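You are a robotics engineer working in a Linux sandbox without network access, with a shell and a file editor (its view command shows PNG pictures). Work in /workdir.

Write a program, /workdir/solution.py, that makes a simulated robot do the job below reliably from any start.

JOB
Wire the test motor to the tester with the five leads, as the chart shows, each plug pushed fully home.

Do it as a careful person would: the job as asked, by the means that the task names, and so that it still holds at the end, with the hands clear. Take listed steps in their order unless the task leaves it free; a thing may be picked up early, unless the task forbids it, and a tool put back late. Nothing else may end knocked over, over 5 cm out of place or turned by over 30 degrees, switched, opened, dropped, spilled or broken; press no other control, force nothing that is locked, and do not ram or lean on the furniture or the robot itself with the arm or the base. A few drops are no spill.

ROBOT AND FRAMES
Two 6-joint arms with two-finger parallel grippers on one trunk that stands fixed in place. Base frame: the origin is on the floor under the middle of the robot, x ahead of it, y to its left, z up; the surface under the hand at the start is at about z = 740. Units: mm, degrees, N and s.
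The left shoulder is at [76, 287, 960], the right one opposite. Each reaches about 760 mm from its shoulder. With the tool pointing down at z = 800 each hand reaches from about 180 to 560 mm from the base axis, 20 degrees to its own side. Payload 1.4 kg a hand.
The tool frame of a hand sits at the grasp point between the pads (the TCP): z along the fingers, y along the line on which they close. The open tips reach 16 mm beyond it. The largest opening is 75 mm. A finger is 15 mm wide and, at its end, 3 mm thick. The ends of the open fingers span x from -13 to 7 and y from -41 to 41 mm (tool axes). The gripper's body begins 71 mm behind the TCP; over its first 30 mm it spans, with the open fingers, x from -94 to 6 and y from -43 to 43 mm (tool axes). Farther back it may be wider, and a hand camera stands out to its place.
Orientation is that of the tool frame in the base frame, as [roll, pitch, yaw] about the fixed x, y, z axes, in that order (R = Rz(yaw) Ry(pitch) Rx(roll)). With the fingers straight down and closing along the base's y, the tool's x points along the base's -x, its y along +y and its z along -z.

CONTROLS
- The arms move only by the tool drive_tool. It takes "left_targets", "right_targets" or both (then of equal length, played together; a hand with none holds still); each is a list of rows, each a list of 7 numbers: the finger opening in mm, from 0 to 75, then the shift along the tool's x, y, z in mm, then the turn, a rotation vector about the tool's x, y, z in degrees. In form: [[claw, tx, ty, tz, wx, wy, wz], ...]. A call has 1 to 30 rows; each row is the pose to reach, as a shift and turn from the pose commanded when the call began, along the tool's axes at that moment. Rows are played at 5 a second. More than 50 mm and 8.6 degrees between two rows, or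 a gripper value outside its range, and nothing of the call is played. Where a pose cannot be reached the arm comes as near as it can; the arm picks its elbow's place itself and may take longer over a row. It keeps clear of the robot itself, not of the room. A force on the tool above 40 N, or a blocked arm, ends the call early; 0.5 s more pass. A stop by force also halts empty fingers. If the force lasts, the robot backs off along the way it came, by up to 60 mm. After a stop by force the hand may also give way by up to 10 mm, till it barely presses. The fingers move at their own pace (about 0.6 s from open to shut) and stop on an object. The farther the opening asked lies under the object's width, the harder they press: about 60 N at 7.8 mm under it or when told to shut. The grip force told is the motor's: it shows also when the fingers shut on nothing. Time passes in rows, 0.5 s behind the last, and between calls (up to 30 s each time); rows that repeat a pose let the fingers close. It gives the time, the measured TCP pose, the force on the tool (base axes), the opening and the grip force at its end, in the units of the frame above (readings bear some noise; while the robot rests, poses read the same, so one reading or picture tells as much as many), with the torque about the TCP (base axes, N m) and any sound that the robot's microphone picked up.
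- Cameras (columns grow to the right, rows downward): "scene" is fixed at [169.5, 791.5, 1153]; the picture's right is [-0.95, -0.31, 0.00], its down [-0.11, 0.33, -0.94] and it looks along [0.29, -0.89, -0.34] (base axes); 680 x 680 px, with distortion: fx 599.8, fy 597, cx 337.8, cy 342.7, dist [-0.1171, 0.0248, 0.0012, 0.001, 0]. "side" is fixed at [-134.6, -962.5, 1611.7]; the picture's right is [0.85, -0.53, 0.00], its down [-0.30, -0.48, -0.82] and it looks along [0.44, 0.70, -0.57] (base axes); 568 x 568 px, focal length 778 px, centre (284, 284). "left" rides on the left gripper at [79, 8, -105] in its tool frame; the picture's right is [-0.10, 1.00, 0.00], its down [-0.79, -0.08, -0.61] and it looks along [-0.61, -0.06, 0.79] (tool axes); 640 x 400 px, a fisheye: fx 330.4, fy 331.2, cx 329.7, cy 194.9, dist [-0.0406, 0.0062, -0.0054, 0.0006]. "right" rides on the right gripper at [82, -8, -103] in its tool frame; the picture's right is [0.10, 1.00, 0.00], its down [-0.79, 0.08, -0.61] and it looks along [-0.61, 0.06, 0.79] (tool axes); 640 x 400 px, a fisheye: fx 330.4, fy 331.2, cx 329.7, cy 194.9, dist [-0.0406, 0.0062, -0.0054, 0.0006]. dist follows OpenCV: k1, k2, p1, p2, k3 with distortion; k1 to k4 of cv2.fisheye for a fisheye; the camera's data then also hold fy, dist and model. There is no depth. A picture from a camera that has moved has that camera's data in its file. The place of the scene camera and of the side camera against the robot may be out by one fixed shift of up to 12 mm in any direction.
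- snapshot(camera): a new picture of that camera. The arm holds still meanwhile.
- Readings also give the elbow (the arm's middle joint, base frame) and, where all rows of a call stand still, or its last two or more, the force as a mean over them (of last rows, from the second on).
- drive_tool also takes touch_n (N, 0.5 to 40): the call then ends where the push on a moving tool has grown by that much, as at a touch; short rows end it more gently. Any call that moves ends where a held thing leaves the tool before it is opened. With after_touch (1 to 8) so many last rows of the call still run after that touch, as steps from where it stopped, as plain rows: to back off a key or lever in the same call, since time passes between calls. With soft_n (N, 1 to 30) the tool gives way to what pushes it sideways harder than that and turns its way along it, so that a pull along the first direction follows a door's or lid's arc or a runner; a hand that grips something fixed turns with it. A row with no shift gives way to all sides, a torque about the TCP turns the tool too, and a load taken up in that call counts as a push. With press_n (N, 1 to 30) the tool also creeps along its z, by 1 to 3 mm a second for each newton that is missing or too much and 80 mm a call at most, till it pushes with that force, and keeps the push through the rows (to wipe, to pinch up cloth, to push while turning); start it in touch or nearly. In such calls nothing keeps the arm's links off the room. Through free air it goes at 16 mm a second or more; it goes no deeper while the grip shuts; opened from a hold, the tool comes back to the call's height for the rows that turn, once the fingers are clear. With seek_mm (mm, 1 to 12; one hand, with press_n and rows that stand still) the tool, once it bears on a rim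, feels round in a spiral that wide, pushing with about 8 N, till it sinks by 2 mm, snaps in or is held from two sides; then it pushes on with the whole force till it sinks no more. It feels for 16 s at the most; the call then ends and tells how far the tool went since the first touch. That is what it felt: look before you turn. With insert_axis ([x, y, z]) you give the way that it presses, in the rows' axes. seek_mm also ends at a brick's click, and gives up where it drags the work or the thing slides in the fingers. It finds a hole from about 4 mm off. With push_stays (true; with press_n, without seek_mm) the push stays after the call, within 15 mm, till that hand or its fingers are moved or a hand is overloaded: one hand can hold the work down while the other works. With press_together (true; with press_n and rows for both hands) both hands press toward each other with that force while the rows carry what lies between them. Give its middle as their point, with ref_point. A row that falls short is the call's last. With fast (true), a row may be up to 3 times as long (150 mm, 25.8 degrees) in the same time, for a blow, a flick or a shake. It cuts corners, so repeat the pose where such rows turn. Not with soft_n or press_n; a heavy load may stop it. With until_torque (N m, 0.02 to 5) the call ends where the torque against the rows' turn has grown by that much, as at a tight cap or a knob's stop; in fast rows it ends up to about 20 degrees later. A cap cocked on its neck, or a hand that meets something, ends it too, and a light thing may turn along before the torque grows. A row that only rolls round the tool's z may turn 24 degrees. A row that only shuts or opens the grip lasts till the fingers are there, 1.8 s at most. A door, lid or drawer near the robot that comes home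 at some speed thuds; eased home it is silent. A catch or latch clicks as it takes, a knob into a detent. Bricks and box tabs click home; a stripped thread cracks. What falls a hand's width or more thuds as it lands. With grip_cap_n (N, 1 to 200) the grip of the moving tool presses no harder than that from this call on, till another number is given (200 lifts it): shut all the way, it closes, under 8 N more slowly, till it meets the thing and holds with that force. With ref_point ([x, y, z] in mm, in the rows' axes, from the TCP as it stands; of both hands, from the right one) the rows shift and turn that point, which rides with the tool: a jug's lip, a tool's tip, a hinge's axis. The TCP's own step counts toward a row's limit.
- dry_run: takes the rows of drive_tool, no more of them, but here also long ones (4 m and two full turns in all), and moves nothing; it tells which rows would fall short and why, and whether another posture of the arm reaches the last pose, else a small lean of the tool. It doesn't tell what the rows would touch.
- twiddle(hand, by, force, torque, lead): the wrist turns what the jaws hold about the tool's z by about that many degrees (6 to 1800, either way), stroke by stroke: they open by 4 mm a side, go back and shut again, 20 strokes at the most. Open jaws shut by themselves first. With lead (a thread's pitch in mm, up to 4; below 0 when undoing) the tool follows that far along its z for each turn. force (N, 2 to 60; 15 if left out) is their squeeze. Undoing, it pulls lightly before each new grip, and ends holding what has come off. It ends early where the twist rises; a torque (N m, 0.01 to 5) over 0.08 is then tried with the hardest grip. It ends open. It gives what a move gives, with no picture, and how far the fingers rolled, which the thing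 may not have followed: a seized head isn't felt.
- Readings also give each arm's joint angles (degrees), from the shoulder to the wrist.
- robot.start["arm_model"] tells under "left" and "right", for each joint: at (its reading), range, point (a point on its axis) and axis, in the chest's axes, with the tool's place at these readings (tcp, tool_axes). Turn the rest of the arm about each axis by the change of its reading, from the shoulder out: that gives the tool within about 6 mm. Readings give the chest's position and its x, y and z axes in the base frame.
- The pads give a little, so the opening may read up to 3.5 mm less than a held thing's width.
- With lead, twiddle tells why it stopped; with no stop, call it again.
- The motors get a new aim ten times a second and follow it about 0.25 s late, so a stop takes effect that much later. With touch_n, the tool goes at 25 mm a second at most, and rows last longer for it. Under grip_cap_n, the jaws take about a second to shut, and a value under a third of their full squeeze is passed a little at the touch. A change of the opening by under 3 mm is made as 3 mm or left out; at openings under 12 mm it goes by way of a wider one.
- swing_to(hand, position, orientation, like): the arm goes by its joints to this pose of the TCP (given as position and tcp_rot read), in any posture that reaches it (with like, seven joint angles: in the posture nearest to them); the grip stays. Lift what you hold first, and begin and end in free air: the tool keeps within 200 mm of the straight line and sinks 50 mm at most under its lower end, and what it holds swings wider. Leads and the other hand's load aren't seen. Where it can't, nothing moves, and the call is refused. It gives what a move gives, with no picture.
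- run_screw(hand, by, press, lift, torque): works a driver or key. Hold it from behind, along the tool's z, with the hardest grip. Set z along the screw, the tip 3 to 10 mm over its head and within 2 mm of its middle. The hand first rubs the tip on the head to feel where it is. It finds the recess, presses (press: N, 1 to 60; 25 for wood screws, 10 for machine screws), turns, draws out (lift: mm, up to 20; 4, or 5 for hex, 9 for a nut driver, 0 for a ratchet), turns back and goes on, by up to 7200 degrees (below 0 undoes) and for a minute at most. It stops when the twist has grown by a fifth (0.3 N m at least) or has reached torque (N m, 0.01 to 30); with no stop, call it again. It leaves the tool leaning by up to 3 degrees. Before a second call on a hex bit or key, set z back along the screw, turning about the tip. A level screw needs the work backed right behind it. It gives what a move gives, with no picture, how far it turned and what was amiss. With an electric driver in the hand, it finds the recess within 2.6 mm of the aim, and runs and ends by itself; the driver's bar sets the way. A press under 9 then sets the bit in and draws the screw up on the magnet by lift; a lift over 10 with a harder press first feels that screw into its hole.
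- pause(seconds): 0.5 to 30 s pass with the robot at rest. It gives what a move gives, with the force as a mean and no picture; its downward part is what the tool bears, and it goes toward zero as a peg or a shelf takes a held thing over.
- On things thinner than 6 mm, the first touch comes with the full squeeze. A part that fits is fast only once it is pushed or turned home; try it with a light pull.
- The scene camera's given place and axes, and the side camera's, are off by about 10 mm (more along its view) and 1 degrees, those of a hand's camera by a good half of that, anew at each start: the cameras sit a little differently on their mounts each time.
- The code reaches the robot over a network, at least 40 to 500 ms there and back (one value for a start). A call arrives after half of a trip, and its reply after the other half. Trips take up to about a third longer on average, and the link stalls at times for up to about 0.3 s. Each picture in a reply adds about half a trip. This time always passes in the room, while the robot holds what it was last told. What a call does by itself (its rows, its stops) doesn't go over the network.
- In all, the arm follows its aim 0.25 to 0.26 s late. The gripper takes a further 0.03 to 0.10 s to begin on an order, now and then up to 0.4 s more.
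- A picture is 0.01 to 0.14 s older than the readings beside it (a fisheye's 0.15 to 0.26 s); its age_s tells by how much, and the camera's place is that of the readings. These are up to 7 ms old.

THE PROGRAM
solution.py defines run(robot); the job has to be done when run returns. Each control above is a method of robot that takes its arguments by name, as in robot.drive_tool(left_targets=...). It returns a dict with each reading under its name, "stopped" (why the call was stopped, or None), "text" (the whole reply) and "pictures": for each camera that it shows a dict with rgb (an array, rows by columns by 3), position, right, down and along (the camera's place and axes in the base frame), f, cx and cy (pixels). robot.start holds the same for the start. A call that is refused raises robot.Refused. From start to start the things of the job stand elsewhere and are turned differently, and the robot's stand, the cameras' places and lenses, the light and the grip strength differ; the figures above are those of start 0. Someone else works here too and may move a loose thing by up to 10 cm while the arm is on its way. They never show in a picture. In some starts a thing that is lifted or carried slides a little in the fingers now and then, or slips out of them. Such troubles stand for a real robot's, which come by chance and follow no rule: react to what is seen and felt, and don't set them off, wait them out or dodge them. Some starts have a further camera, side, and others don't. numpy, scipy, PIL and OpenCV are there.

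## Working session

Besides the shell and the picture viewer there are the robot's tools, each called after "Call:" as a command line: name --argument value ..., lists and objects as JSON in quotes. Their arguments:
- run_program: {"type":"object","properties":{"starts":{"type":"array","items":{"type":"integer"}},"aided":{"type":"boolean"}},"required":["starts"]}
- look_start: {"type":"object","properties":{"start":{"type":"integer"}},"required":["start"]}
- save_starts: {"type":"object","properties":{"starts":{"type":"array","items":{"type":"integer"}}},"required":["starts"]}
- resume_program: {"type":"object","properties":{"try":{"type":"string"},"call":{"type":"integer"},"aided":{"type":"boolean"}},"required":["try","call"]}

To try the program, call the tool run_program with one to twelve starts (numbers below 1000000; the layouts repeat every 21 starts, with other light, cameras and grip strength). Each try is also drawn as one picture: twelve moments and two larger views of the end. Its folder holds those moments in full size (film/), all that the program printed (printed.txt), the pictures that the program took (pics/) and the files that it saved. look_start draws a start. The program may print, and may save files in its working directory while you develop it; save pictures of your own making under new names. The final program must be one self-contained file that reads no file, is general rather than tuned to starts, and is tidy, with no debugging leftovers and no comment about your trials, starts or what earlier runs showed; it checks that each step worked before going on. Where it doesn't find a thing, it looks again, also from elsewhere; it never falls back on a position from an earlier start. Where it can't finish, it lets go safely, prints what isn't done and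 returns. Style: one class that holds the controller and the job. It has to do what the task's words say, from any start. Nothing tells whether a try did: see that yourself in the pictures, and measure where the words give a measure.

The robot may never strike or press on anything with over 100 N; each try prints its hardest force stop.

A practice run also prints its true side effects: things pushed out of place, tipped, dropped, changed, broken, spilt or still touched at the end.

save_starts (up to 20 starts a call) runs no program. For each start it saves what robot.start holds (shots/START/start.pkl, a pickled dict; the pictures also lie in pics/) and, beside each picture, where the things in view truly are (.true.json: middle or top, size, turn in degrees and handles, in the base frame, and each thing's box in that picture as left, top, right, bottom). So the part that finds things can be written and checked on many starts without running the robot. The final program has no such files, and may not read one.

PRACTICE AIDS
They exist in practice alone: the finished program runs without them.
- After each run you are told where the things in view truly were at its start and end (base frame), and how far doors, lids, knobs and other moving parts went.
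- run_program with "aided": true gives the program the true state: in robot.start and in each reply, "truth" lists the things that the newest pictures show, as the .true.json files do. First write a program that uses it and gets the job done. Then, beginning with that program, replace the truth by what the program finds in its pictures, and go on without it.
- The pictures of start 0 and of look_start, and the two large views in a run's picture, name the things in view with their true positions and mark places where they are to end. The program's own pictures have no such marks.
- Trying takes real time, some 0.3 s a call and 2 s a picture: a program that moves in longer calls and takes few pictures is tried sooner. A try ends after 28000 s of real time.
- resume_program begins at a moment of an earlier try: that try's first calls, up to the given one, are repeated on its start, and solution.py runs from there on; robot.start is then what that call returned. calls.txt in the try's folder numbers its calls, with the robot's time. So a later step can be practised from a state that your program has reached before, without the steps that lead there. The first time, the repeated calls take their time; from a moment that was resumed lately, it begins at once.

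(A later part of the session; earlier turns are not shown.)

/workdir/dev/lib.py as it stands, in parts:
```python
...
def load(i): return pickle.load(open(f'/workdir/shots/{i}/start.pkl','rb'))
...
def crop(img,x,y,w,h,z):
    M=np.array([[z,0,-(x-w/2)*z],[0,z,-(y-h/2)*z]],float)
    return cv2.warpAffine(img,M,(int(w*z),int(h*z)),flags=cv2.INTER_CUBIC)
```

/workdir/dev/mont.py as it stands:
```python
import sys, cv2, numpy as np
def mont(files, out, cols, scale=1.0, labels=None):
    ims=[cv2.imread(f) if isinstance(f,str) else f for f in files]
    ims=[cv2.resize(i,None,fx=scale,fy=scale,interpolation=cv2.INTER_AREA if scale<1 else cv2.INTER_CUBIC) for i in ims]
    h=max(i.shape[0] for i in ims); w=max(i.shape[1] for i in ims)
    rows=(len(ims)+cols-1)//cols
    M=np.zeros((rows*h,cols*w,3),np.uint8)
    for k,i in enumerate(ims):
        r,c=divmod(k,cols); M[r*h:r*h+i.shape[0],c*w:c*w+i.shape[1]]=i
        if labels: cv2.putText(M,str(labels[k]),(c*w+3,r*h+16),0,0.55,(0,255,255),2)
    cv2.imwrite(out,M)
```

View /workdir/view/a.png

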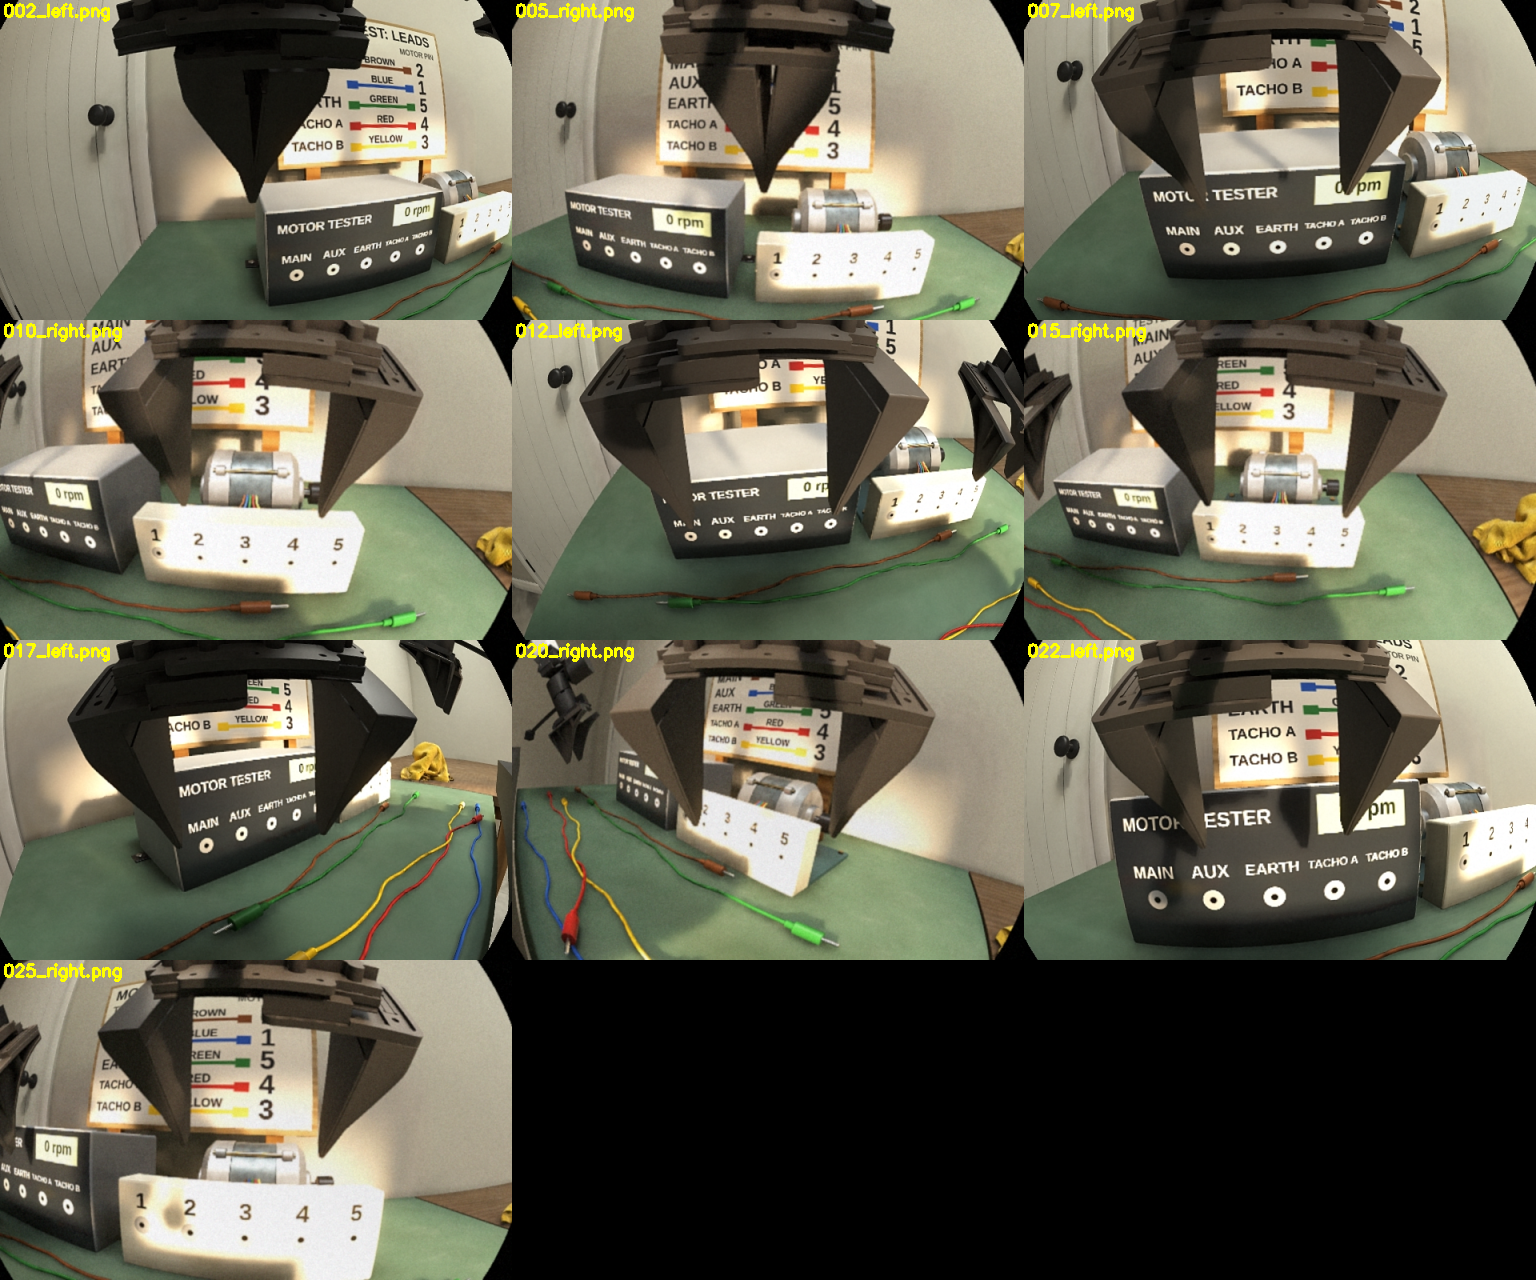

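```bash
cd /workdir/dev; grep -n "def " core.py | cut -c1-110; sed -n 1,110p core.py
```

```text
60:    def __init__(self, robot):
83:    def turn(degrees):
87:    def turned(R):
91:    def unit(v):
94:    def frame(self, yaw, pitch=0.0, roll=0.0):
98:    def tool(self, yaw, tilt, roll=0.0):
102:    def shifted(self, pose, twist):
105:    def twist(self, start, end):
109:    def compose(outer, inner):
113:    def inverse(pose):
117:    def heading(pose):
121:    def slope(pose):
126:    def joints(self, hand):
129:    def chain(self, hand, q):
143:    def solve(self, hand, pose):
162:    def reading(self, hand):
166:    def pose(self, hand):
171:    def unread(self, hand, jacobian):
177:    def look(self, hand):
180:    def view(self, hand, picture):
190:    def mended(self, view):
199:    def camera(self, view):
204:    def bend(view, angle):
207:    def project(self, view, points):
214:    def rays(self, view, pixels):
221:    def on_level(self, view, pixels, z):
226:    def sample(image, pixels, outside=0.0):
231:    def balance(self, view):
234:        def gains(colours):
246:    def mask(self, rgb, colour):
252:    def edges(self, image, pixels, normals, reach):
266:    def fit(self, view, outline, sigma, reaches):
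294:    def calibrate_mount(self, view):
320:    def silhouette(self, eye):
340:    def tint(self, view, colour):
344:    def fit_plug(self, view, colour, plug, sigma, reaches=(3, 2, 2)):
350:        def posed(x):
353:        def outline(x):
361:    def search_plug(self, view, colour, plug, along, across, up, pitches=(0,), yaws=(0,)):
380:    def cable_lead(self, view, colour, plug):
393:    def likeness(self, view, mask, R, p):
401:        def share(spots, push=0):
412:    def lying_plugs(self, view, colour):
444:    def rows(self, hand, path):
449:    def drive(self, hand, path, **options):
466:    def line(self, start, end, step=45.0):
471:    def moved(self, hand, turns):
476:    def turns(self, hand, pose):
486:    def turns_to(self, hand, pose):
490:    def glide(self, hand, end, step, **options):
494:    def ease(self, hand, pose, step=8.0, **options):
499:    def travel(self, hand, goal, held=None):
529:    def joint_path(self, hand, corners, step):
537:    def grip(self, hand, opening):
541:    def realign(self, hand):
551:    def socket(self, panel, index):
555:    def ring_template(self, panel, per_mm):
562:    def face(self, pose, width, height, per_mm):
567:    def find_panel(self, view, panel):
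590:    def showing(self, view, solids):
597:    def past_hand(self, view, plug=None):
610:    def clear_view(self, view, plug=None):
615:    def mark(self, key):
619:    def find_marks(self, view, panel, reach, plug=None):
632:            def summed(image, kernel):
658:    def sight(self, view, panels, reach, least):
665:    def calibrate_arms(self, views):
668:        def misses(x):
684:    def mark_misses(self, view):
689:    def softened(miss):
692:    def locate(self, view, panel, reach, plug=None):
699:        def misses(x):
"""Wire the test motor to the tester with five banana leads, guided by the hand cameras."""
import itertools
from collections import Counter, defaultdict
from contextlib import suppress
from types import SimpleNamespace

import cv2
import numpy as np
from scipy.optimize import least_squares, linear_sum_assignment
from scipy.sparse.csgraph import dijkstra
from scipy.spatial.distance import cdist
from scipy.spatial.transform import Rotation


class Unfinished(Exception):
    """The job cannot go on."""


class Wiring:
    HANDS = ("left", "right")
    PANELS = ("tester", "motor")
    JOINTS = [0, 1, 3, 4, 5, 6]
    STIFFNESS = np.radians([80, 80, 80, 10, 10, 10]) * 1000  # N mm per degree
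    FRICTION = np.array([0.3, 0.8, 0.6, 0.5, 0.55, 0.5])  # degrees that each joint trails its command
    SAG = np.array([0, 0.15, 0, 0, 0, 0])  # degrees that the shoulder sags per 57 mm of the hand's leverage
    UP = np.array([0.0, 0.0, 1.0])
    TABLE = 740.0
    SOCKET_Z = TABLE + 45.0
    STAND_EDGE = 178.0
    BRINK = 228.0  # plugs this far before the sockets lie close to the bench's edge
    PITCH, RING, HOLE, LABEL_RISE = 45.0, 7.0, 2.1, 22.0
    LABEL_WIDTH = {"tester": 22, "motor": 11}
    RADIUS, HALF, PIN = 6.5, 15.0, 16.0
    LEAD = 480.0  # the cable that is surely there between a loose plug and a seated one
    LYING_Z = TABLE + RADIUS
    FINGERTIP, WRIST = np.array([6.5, 0.0, 16.0]), np.array([-44.0, 0.0, -167.0])
    TILT, HOVER = 41.0, 30.0
    BEHIND = -8.7  # where along a plug the fingers take it for plugging in
    HANGING = 14.0  # the gap of a plug that hangs in its socket by the tip
    TOUCH = 1.8  # how far above a grasp pose the hand reads when the bench bears it
    # The bulk behind each row of sockets, as boxes from the middle socket.
    BOXES = {"tester": [((0, -125, -45), (200, 125, 75))],
             "motor": [((0, -115, -45), (200, 115, 40)), ((35, -90, -45), (200, 110, 95))]}
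    SHUT = 4.0  # an opening that grips a plug fully but cannot clamp a lead
    LIKELY, SURE = 1.9, 2.1  # the qualities from which a sighting is likely, or surely, a plug
    # Viewpoints for the chart: offset from a panel, heading and tilt of the hand.
    CHART_VIEWS = [((-100, 0, 200), -15, 62), ((-140, 40, 170), -20, 66), ((-80, -20, 230), -10, 55)]
    # Viewpoints over the bench: offset from a panel, tilt of the hand, finger gap.
    OVERVIEWS = [((-190, 140, 175), 0, 12), ((-110, 90, 165), 5, 12), ((-175, 90, 105), -28, 75),
                 ((-150, 270, 165), 0, 75), ((-120, -20, 150), 12, 75), ((-165, 220, 120), -24, 12)]
    # Where the pin feels for the hole, sideways and upwards from where it is seen.
    PROBES = [(0, 0), (0, -1.5), (0, 1.5), (1.7, 0), (-1.7, 0), (0, -4), (0, 3.5)]
    BENCH_RGB = np.array([112.0, 132.5, 105.0])
    # Per colour: hue range, least saturation, and the RGB mix that brings out its outline.
    COLOURS = {"brown": (13, 31, 0.38, (1, -1, 0)), "red": (-12, 11, 0.48, (1, -1, 0)),
               "yellow": (35, 70, 0.40, (0.5, 0.5, -1)), "green": (104, 138, 0.34, (-0.5, 1, -0.5)),
               "blue": (200, 240, 0.38, (-0.5, -0.5, 1))}
    FRINGES = {"brown": ["red"], "yellow": ["red", "brown"]}  # leads whose edges blend with the bench to a colour

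    def __init__(self, robot):
        self.robot = robot
        self.state = robot.start
        self.model = robot.start["arm_model"]
        self.aim = {h: self.reading(h) for h in self.HANDS}
        self.opening = {h: 75.0 for h in self.HANDS}
        self.offsets = {h: np.zeros(6) for h in self.HANDS}
        self.mount, self.gain, self.panels, self.labels, self.filled = {}, {}, {}, {}, {}
        self.wording, self.biases, self.stand_edge, self.snapped = defaultdict(list), {}, self.STAND_EDGE, False
        self.chart, self.clutter, self.sightings, self.phantoms, self.missed = {}, {}, {}, [], []
        self.failures, self.setbacks, self.misjudged, self.snags = Counter(), Counter(), Counter(), Counter()
        self.shifted_ends, self.shifted_last, self.deferred, self.redone = Counter(), set(), set(), Counter()
        self.stuck, self.rounds = Counter(), 1
        for h in self.HANDS:
            picture = robot.start["pictures"][h]
            R, p = self.reading(h)
            axes = Rotation.from_matrix(np.array([picture[k] for k in ("right", "down", "along")]).T)
            self.mount[h] = R.T @ axes.as_matrix(), R.T @ (picture["position"] - p)
            self.gain[h] = np.ones(3)

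    # ------------------------------------------------------------------ geometry

    @staticmethod
    def turn(degrees):
        return cv2.Rodrigues(np.radians(np.asarray(degrees, float)))[0]

    @staticmethod
    def turned(R):
        return Rotation.from_matrix(R).as_rotvec(degrees=True)

    @staticmethod
    def unit(v):
        return v / np.linalg.norm(v, axis=-1, keepdims=True)

    def frame(self, yaw, pitch=0.0, roll=0.0):
        """Axes whose x points along a heading, raised by pitch."""
        return self.turn([0, 0, yaw]) @ self.turn([0, -pitch, 0]) @ self.turn([roll, 0, 0])

    def tool(self, yaw, tilt, roll=0.0):
        """Fingers down, then leant towards the heading by tilt and rolled about the heading."""
        return self.frame(yaw, 0, roll) @ self.turn([0, -tilt, 0]) @ np.diag([-1.0, 1.0, -1.0])

    def shifted(self, pose, twist):
        return self.turn(twist[3:]) @ pose[0], pose[1] + twist[:3]

    def twist(self, start, end):
        return np.r_[end[1] - start[1], self.turned(end[0] @ start[0].T)]

    @staticmethod
    def compose(outer, inner):
        return outer[0] @ inner[0], outer[1] + outer[0] @ inner[1]
```

```bash
cd /workdir/dev; sed -n 160,345p core.py; sed -n 548,725p core.py
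```

```text
        return q, -90.0

    def reading(self, hand):
        R = Rotation.from_euler("xyz", self.state[hand + "_tcp_rot"], degrees=True).as_matrix()
        return R, np.array(self.state[hand + "_position"], float)

    def pose(self, hand):
        """Where the tool is, with the joints' calibrated offsets and their sag added to the reading."""
        jacobian = self.chain(hand, self.joints(hand))[1]
        return self.shifted(self.reading(hand), jacobian @ self.unread(hand, jacobian))

    def unread(self, hand, jacobian):
        """How much farther each joint is turned than it reads."""
        return self.offsets[hand] - self.SAG * (jacobian[2] + 5)

    # ------------------------------------------------------------------ pictures

    def look(self, hand):
        return self.view(hand, self.robot.snapshot(camera=hand)["pictures"][hand])

    def view(self, hand, picture):
        rgb = cv2.GaussianBlur(picture["rgb"].astype(np.float32), (0, 0), 0.7) * self.gain[hand]
        view = SimpleNamespace(hand=hand, rgb=rgb.astype(np.float32), tool=self.pose(hand),
                               reading=self.reading(hand), jacobian=self.chain(hand, self.joints(hand))[1],
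                               gap=self.state[hand + "_finger_gap"], dist=picture["dist"], marks={},
                               focal=np.array([picture["f"], picture["fy"]]),
                               centre=np.array([picture["cx"], picture["cy"]]))
        view.grey = np.log(view.rgb.mean(axis=2) + 12)
        return view

    def mended(self, view):
        """The view with the yellow painted back where sunlight has burnt a plug out to white."""
        rgb = view.rgb
        glare = cv2.morphologyEx(np.uint8(rgb[..., :2].min(axis=2) > 218), cv2.MORPH_OPEN, np.ones((5, 5)))
        _, blobs, stats, _ = cv2.connectedComponentsWithStats(glare)
        area, fringe = stats[:, cv2.CC_STAT_AREA], cv2.dilate(self.mask(rgb, "yellow"), np.ones((9, 9)))
        rgb[((np.bincount(blobs.ravel(), fringe.ravel()) > 0.2 * area) & (area < 3500))[blobs], 2] = 100
        return view

    def camera(self, view):
        (R, p), (Rc, pc) = view.tool, self.mount[view.hand]
        return R @ Rc, p + R @ pc

    @staticmethod
    def bend(view, angle):
        return 1 + sum(k * angle ** (2 * n + 2) for n, k in enumerate(view.dist))

    def project(self, view, points):
        R, p = self.camera(view)
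        local = (points - p) @ R
        off = np.hypot(local[..., :1], local[..., 1:2]) + 1e-9
        angle = np.minimum(np.arctan2(off, local[..., 2:]), 1.5)
        return view.centre + view.focal * local[..., :2] / off * angle * self.bend(view, angle)

    def rays(self, view, pixels):
        flat = (pixels - view.centre) / view.focal
        off = angle = np.linalg.norm(flat, axis=-1, keepdims=True) + 1e-9
        for _ in range(6):
            angle = off / self.bend(view, angle)
        return np.concatenate([flat / off * np.sin(angle), np.cos(angle)], axis=-1) @ self.camera(view)[0].T

    def on_level(self, view, pixels, z):
        origin, rays = self.camera(view)[1], self.rays(view, pixels)
        return origin + rays * (z - origin[2]) / np.minimum(rays[..., 2:], -0.02)

    @staticmethod
    def sample(image, pixels, outside=0.0):
        grid = pixels.reshape(-1, pixels.shape[-2], 2).astype(np.float32)
        values = cv2.remap(image, grid, None, cv2.INTER_LINEAR, borderValue=[outside] * 4)
        return values.reshape(pixels.shape[:-1] + image.shape[2:])

    def balance(self, view):
        """Set a camera's colour gains so that the bench, found first by place and then by hue, shows its own colour."""

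        def gains(colours):
            seen = np.median(colours, axis=0)
            return np.float32(self.BENCH_RGB / seen * seen.sum() / self.BENCH_RGB.sum())

        ahead = itertools.product(range(290, 421, 5), range(-300, 301, 5), [self.TABLE])
        pixels = self.project(view, np.array(list(ahead)))
        rough = gains(self.sample(view.rgb, pixels)[self.sample(self.past_hand(view), pixels) > 0.99])
        hue, saturation, value = cv2.split(cv2.cvtColor(view.rgb * rough, cv2.COLOR_RGB2HSV))
        bench = (hue > 70) & (hue < 170) & (saturation > 0.12) & (value > 60) & (value < 220)
        self.gain[view.hand] = gains(view.rgb[bench])
        view.rgb *= self.gain[view.hand]

    def mask(self, rgb, colour):
        low, high, least, _ = self.COLOURS[colour]
        hue, saturation, value = cv2.split(cv2.cvtColor(rgb, cv2.COLOR_RGB2HSV))
        found = ((hue - low) % 360 < high - low) & (saturation > least) & (value * saturation > 17)
        return found.astype(np.float32)

    def edges(self, image, pixels, normals, reach):
        """Along each normal: where the image falls (or its colour changes) most steeply, and by how much per pixel."""
        steps = np.arange(-reach - 1.5, reach + 1.6, 0.5)
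        profile = self.sample(image, pixels[:, None] + normals[:, None] * steps[:, None], np.nan)
        fall = np.nan_to_num(profile[:, :-2] - profile[:, 2:])
        fall = fall if image.ndim == 2 else np.linalg.norm(fall, axis=2)
        steps = steps[1:-1]
        liking = np.exp(-0.5 * (steps / (reach + 0.5)) ** 2)
        peak = 2 + np.argmax((fall * liking)[:, 2:-2], axis=1)
        window = peak[:, None] + np.arange(-2, 3)
        near = np.take_along_axis(fall, window, axis=1)
        weight = np.maximum(near - 0.6 * near[:, 2:3], 0) + 1e-9
        return (weight * steps[window]).sum(axis=1) / weight.sum(axis=1), near[:, 2]

    def fit(self, view, outline, sigma, reaches):
        """Adjust a model until its outline lies on the picture's edges.

        outline(x) gives a function from parameters to 3D points, and per point: a point just
        outside the outline, a step along it, the image to search and the least fall that counts.
        Returns the parameters and which points found their edge."""
        x = np.zeros(len(sigma))
        for reach in reaches:
            place, beyond, along, image, least = outline(x)
            points = place(x)
            pixels = self.project(view, points)
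            normals = self.unit(self.project(view, points + along) - pixels)[:, ::-1] * [1, -1]
            normals *= np.sign(np.sum((self.project(view, beyond) - pixels) * normals, axis=1))[:, None]
            shift, fall = self.edges(image, pixels, normals, reach)
            seen = fall > (least(pixels + normals * shift[:, None], normals) if callable(least) else least)
            slopes = np.array([np.sum((self.project(view, place(x + 0.01 * s * e)) - pixels) * normals, axis=1)
                               for s, e in zip(sigma, np.eye(len(x)))]).T * 100
            step = np.zeros(len(x))
            for _ in range(6):
                miss = shift - slopes @ step
                weight = seen / (1 + (miss / (0.3 * reach)) ** 2)
                step = np.linalg.solve((slopes.T * weight) @ slopes + np.eye(len(x)),
                                       (slopes.T * weight) @ shift - x / sigma)
            x = x + step * sigma
        return x, seen & (np.abs(miss) < 1.0)

    # ------------------------------------------------------------------ fingers

    def calibrate_mount(self, view):
        """Correct the camera's place on the hand from the outline of the open fingers."""
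        R, p = view.tool
        lines = [((6.5, 3, 14), (6.5, 8, -13), (0, 1, 0)), ((6.5, 8, -13), (6.5, 17, -35), (0, 1, 0)),
                 ((-6.3, 0, 14), (-35, 0, -19), (0, -1, 0)), ((6.5, 0.5, 16), (6.5, 2.5, 16), (0, 0, 1))]
        points, beyond, along = [], [], []
        for side in (1, -1):
            for (a, b, out), count in zip(lines, (14, 10, 18, 5)):
                line = np.linspace(a, b, count) + [0, view.gap / 2, 0]
                points.append(line * [1, side, 1])
                beyond.append((line + out) * [1, side, 1])
                along.append(np.tile(np.subtract(b, a) * [1, side, 1] * 0.02, (count, 1)))
        points, beyond, along = (np.vstack(v) @ R.T for v in (points, beyond, along))
        Rc = self.camera(view)[0]
        span = np.arange(-16, 16.1, 1.0)
        shifts = np.stack(np.meshgrid(span, span, span[::4]), axis=-1).reshape(-1, 1, 3) @ Rc.T
        outward = beyond - points
        contrast = [self.sample(view.grey, self.project(view, p + shifts + points + outward * s)) for s in (1, -1)]
        start = p + shifts[np.argmax(np.clip(contrast[0] - contrast[1], -0.2, 0.5).sum(axis=1)), 0]
        x, found = self.fit(view, lambda x: (lambda y: start + y + points, start + x + beyond, along, -view.grey, 0.05),
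                            np.full(3, 5.0), (4, 3, 2, 2))
        if found.mean() > 0.55:
            self.mount[view.hand] = self.mount[view.hand][0], self.mount[view.hand][1] - R.T @ (start + x - p)

    # ------------------------------------------------------------------ plugs

    def silhouette(self, eye):
        """Edges of a plug's body as seen from eye, in the plug's axes: points, points beyond them, steps along them."""
        facing = np.arctan2(eye[2], eye[1])
        limb = np.arccos(self.RADIUS / max(np.hypot(eye[1], eye[2]), self.RADIUS + 0.1))
        rows = []
        for angle in (facing - limb, facing + limb):
            radial = np.array([0, np.cos(angle), np.sin(angle)])
            rows += [([s, 0, 0] + self.RADIUS * radial, radial, [0.3, 0, 0]) for s in np.linspace(-14, 14, 12)]
        for sign in (-1, 1):
            end_seen = sign * eye[0] > self.HALF
            for angle in np.radians(np.arange(5, 360, 10)):
                radial = np.array([0, np.cos(facing + angle), np.sin(facing + angle)])
                near_side = np.cos(angle) > np.cos(limb)
                if near_side != end_seen or (end_seen and abs(self.unit(eye)[0]) > 0.8):
                    outward = radial + [sign * (not near_side or not end_seen), 0, 0]
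                    rows.append(([sign * self.HALF, 0, 0] + (self.RADIUS - 0.2) * radial, outward,
                                 [0, -0.3 * radial[2], 0.3 * radial[1]]))
        points, outward, along = (np.array(v, float) for v in zip(*rows))
        return points, points + 0.3 * outward, along

    def tint(self, view, colour):
        """An image that is high where a colour shows, in light and in shade."""
        return np.log(view.rgb + 15) @ np.array(self.COLOURS[colour][3], np.float32)

    def fit_plug(self, view, colour, plug, sigma, reaches=(3, 2, 2)):
        """Refine a plug's pose (x towards the pin, origin amid the body); sigma is for xyz, pitch and yaw.

    # ------------------------------------------------------------------ sockets

    def socket(self, panel, index):
        R, p = self.panels[panel]
        return p + R[:, 1] * self.PITCH * (2 - index)

    def ring_template(self, panel, per_mm):
        half = int(round(10 * per_mm))
        radius = np.hypot(*np.mgrid[-half:half + 1, -half:half + 1]) / per_mm
        levels = (0.2, 1.0, 0.0) if panel == "tester" else (0.0, 0.55, 1.0)
        return np.interp(radius, (self.HOLE - 0.7, self.HOLE + 0.7, self.RING - 0.7, self.RING + 0.7),
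                         (levels[0], levels[1], levels[1], levels[2])).astype(np.float32)

    def face(self, pose, width, height, per_mm):
        """Grid of points on an upright face, as someone in front of it sees them."""
        down, right = np.mgrid[-height * per_mm:height * per_mm + 1, -width * per_mm:width * per_mm + 1] / per_mm
        return pose[1] - right[..., None] * pose[0][:, 1] - down[..., None] * pose[0][:, 2]

    def find_panel(self, view, panel):
        """Search a picture for the panel's row of five rings; its rough pose, or None."""
        eye = self.camera(view)[1]
        grid = self.face((np.eye(3), eye + [330, 0, -160]), 420, 130, 1)
        flat = self.sample(view.grey, self.project(view, grid))
        score = np.max([cv2.matchTemplate(cv2.copyMakeBorder(flat, *[len(t) // 2] * 4, cv2.BORDER_REPLICATE), t,
                                          cv2.TM_CCOEFF_NORMED)
                        for t in (self.ring_template(panel, scale) for scale in (0.75, 0.9, 1.1, 1.35))], axis=0)
        contrast = cv2.dilate(flat, np.ones((17, 17))) - cv2.erode(flat, np.ones((17, 17)))
        peaks = np.argwhere((score == cv2.dilate(score, np.ones((15, 15)))) & (score > 0.5) & (contrast > 0.25))
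        peaks = peaks[np.argsort(-score[tuple(peaks.T)])[:60]]
        best = 0.0, None
        for a in peaks:
            for b in peaks:
                rise, length = b - a
                if 110 < length < 290 and abs(rise) < 0.15 * length:
                    gaps = np.linalg.norm((np.linspace(a, b, 5)[:, None] - peaks) * [2, 1], axis=2)
                    total = score[tuple(peaks[gaps.argmin(axis=1)].T)].sum()
                    if gaps.min(axis=1).max() < 0.035 * length and total > best[0]:
                        middle = grid[tuple(peaks[gaps[2].argmin()])]
                        best = total, eye + (middle - eye) * 4 * self.PITCH / np.hypot(rise, length)
        return None if best[0] < 3.2 else (np.eye(3), best[1])

    def showing(self, view, solids):
        """Where a picture shows convex solids, each given by its corners."""
        shown = np.zeros(view.grey.shape, np.uint8)
        for solid in solids:
            cv2.fillConvexPoly(shown, cv2.convexHull(self.project(view, solid).round().astype(np.int32)), 1)
        return shown.astype(np.float32)

    def past_hand(self, view, plug=None):
        """Where a picture is not hidden by the fingers or a held plug."""
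        R, p = view.tool
        tip = [(6.5, 0, 16), (6.5, 3, 16), (-4.5, 0, 16), (-4.5, 3, 16), (6.5, 8, -13), (6.5, 0, -13), (-30, 0, -13)]
        root = [(6.5, 8, -13), (6.5, 0, -13), (-30, 0, -13), (-66, 0, -46), (6.5, 0, -60), (6.5, 28, -60)]
        solids = [p + ((np.array(part) + [0, view.gap / 2, 0]) * [1, side, 1]) @ R.T
                  for part in (tip, root) for side in (1, -1)]
        if plug:
            circle = np.array([[0, np.cos(a), np.sin(a)] for a in np.radians(range(0, 360, 20))])
            for back, front, radius in ((-self.HALF, self.HALF, self.RADIUS), (0, self.HALF + self.PIN, 2)):
                solids.append(plug[1] + np.vstack([circle * radius + [s, 0, 0] for s in (back, front)]) @ plug[0].T)
        return 1 - self.showing(view, solids)

    def clear_view(self, view, plug=None):
        """Where a picture can show the panels: no finger, lead or plug in front."""
        plain = np.ptp(view.rgb, axis=2) < 0.4 * view.rgb.max(axis=2) + 14
        return cv2.erode(self.past_hand(view, plug) * plain, np.ones((3, 3)))

    def mark(self, key):
        """Middle of a socket's ring, (panel, index), or of the label over it, (panel, index, "label")."""
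        return self.socket(*key[:2]) + self.UP * self.LABEL_RISE * (len(key) > 2)

    def find_marks(self, view, panel, reach, plug=None):
        """Pixels of a panel's free rings and its labels, searched within reach of where they are expected."""
        clear, scores, grids = self.clear_view(view, plug), {}, {}
        templates = {(panel, index): self.ring_template(panel, 2) for index in range(5)
                     if (panel, index) not in self.filled}
        templates.update({key: label for key, label in self.labels.items() if key[0] == panel})
        for key, template in templates.items():
            rows, columns = np.array(template.shape) // 2
            pixels = self.project(view, self.face((self.panels[panel][0], self.mark(key)),
                                                  reach + columns // 2, reach + rows // 2, 2))
            flat, weight = self.sample(view.grey, pixels), self.sample(clear, pixels)
            flat -= flat.mean()

            def summed(image, kernel):
                return cv2.matchTemplate(image, kernel, cv2.TM_CCORR).astype(float)

            ones = np.ones_like(template)
            count = summed(weight, ones) + 1e-3
            mean_i, mean_t = summed(weight * flat, ones) / count, summed(weight, template) / count
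            var_i = np.maximum(summed(weight * flat ** 2, ones) / count - mean_i ** 2, 0) + 0.05 ** 2
            var_t = np.maximum(summed(weight, template ** 2) / count - mean_t ** 2, 0) + 0.05 ** 2
            match = (summed(weight * flat, template) / count - mean_i * mean_t) / np.sqrt(var_i * var_t)
            enough = template.size * (0.7 if key in self.labels else 0.25)
            scores[key] = (match * np.minimum(count / enough, 1)).astype(np.float32)
            grids[key] = pixels[rows:-rows, columns:-columns].astype(np.float32)
        size = 2 * int(reach / 2 + 2) + 1
        together = sum(np.maximum(cv2.dilate(s, np.ones((size, size))) - 0.4, 0) ** 2 for s in scores.values())
        middle = np.array(np.unravel_index(np.argmax(cv2.GaussianBlur(together, (0, 0), 2)), together.shape))
        near = np.abs(np.moveaxis(np.indices(together.shape), 0, 2) - middle).max(axis=2) <= size // 2 + 1
        near[[0, -1]] = near[:, [0, -1]] = False
        marks = {}
        for key, score in scores.items():
            r, c = np.unravel_index(np.argmax(np.where(near, score, -1)), score.shape)
            if score[r, c] > 0.68 and score[r, c] >= score[r - 1:r + 2, c - 1:c + 2].max():
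                fine = [0.5 * (a - b) / (a + b - 2 * score[r, c] - 1e-9)
                        for a, b in (score[r, [c - 1, c + 1]], score[[r - 1, r + 1], c])]
                marks[key] = self.sample(grids[key], np.array([[[c + fine[0], r + fine[1]]]]))[0, 0]
        return marks

    def sight(self, view, panels, reach, least):
        """Note with a picture the rings that it shows of some panels, for the calibration."""
        for panel in panels:
            rings = self.find_marks(view, panel, reach)
            view.marks = {key: pixel for key, pixel in view.marks.items() if key[0] != panel}
            view.marks.update(rings if len(rings) >= least else {})

    def calibrate_arms(self, views):
        """Find the joints' offsets and the panels' places that explain all sightings of the rings."""

        def misses(x):
            self.offsets = dict(zip(self.HANDS, x[:12].reshape(2, 6)))
            for name, (px, py, yaw) in zip(self.PANELS, x[12:18].reshape(2, 3)):
                self.panels[name] = self.frame(yaw), np.array([px, py, self.SOCKET_Z])
            result = [x[:12] / np.tile([0.7, 0.7, 0.7, 2, 2, 2], 2), (x - start)[12:18] / 50, x[[14, 17]] / 8,
                      x[18:] / 0.2]
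            for view, play in zip(views, x[18:].reshape(-1, 6)):
                view.tool = self.shifted(view.reading, view.jacobian @ (self.unread(view.hand, view.jacobian) + play))
                result.append(self.softened(self.mark_misses(view) / 0.4))
            return np.concatenate(result)

        places = [(*self.panels[name][1][:2], self.heading(self.panels[name])) for name in self.PANELS]
        start = np.r_[self.offsets["left"], self.offsets["right"], np.ravel(places), np.zeros(6 * len(views))]
        misses(least_squares(misses, start, max_nfev=25).x)
        self.stand_edge = self.STAND_EDGE + np.mean([view.tool[1][0] - view.reading[1][0] for view in views])

    def mark_misses(self, view):
        points = np.reshape([self.mark(key) for key in view.marks], (-1, 3))
        return self.project(view, points).ravel() - np.ravel(list(view.marks.values()))

    @staticmethod
    def softened(miss):
        return miss / (1 + (miss / 3) ** 2) ** 0.25

    def locate(self, view, panel, reach, plug=None):
        """Correct a view's tool pose by the panel's marks that it shows; tells whether there were enough of them.

        A level row of marks says little about the pitch, so that stays close to what the arm reads."""
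        start, sigma = self.pose(view.hand), np.array([8, 8, 8, 1, 0.25, 1.2])
        view.marks = self.find_marks(view, panel, reach, plug and self.compose(view.tool, plug))

        def misses(x):
            view.tool = self.shifted(start, x * sigma)
            return np.r_[x, self.softened(self.mark_misses(view) / 0.3)]

        if len(view.marks) >= 3:
            misses(least_squares(misses, np.zeros(6)).x)
        return len(view.marks) >= 3
```

```bash
cd /workdir/dev; python3 - <<'E'
from off import *
import os,json
fs=sorted([f for f in glob.glob('/workdir/runs/044_start240/pics/*.png') if 'right' in f],key=lambda f:int(os.path.basename(f).split('_')[0]))
sel=[]
for f in fs:
    j=json.load(open(f[:-4]+'.json')); p=np.array(j['position'])
    if abs(p[1]+227)<28 and p[0]>400: sel.append(f)
print(len(fs),len(sel),[os.path.basename(f).split('_')[0] for f in sel])
s=sel[::max(1,len(sel)//15)][:15]
mont([crop(cv2.imread(f)[::-1,::-1].copy(),345,250,260,200,1.5) for f in s],'/workdir/view/a.png',4,1,[os.path.basename(f) for f in s])
E
```

```text
289 2 ['614', '617']
```

View /workdir/view/a.png

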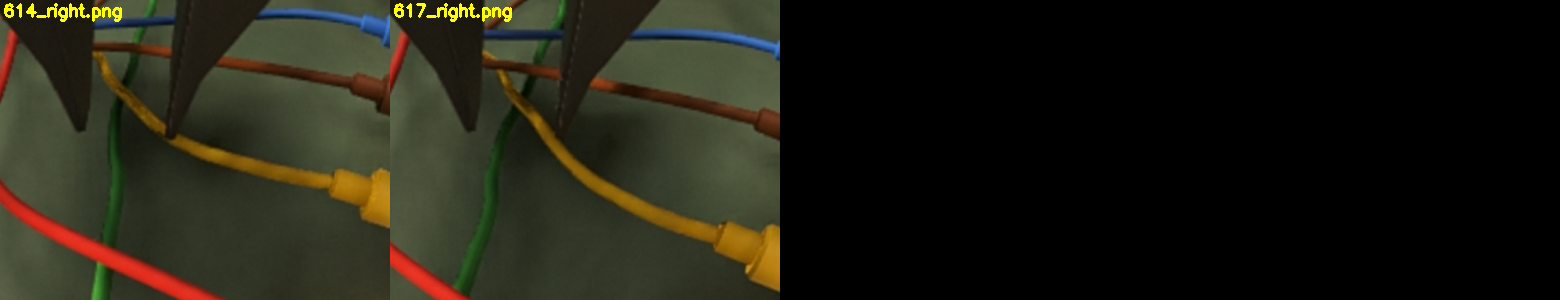

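```bash
cd /workdir/dev; python3 - <<'E'
from off import *
import os,json
fs=sorted([f for f in glob.glob('/workdir/runs/044_start240/pics/*.png') if 'right' in f],key=lambda f:int(os.path.basename(f).split('_')[0]))
sel=[]
for f in fs:
    j=json.load(open(f[:-4]+'.json')); p=np.array(j['position']); a=np.array(j['along'])
    if abs(p[1]+227)<24 and p[0]>300 and a[0]>.5 and p[2]<960: sel.append(f)
print(len(fs),len(sel),[os.path.basename(f).split('_')[0] for f in sel])
s=sel[::max(1,len(sel)//12)][:12]
mont([crop(cv2.imread(f)[::-1,::-1].copy(),345,270,260,200,1.5) for f in s],'/workdir/view/a.png',4,1,[os.path.basename(f) for f in s])
E
```

```text
289 48 ['527', '529', '531', '533', '535', '537', '540', '546', '550', '553', '556', '565', '569', '573', '576', '802', '805', '808', '811', '821', '825', '828', '831', '931', '934', '937', '941', '1098', '1101', '1104', '1107', '1117', '1121', '1124', '1127', '1224', '1351', '1354', '1357', '1360', '1370', '1374', '1377', '1380', '1675', '1678', '1681', '1684']
```

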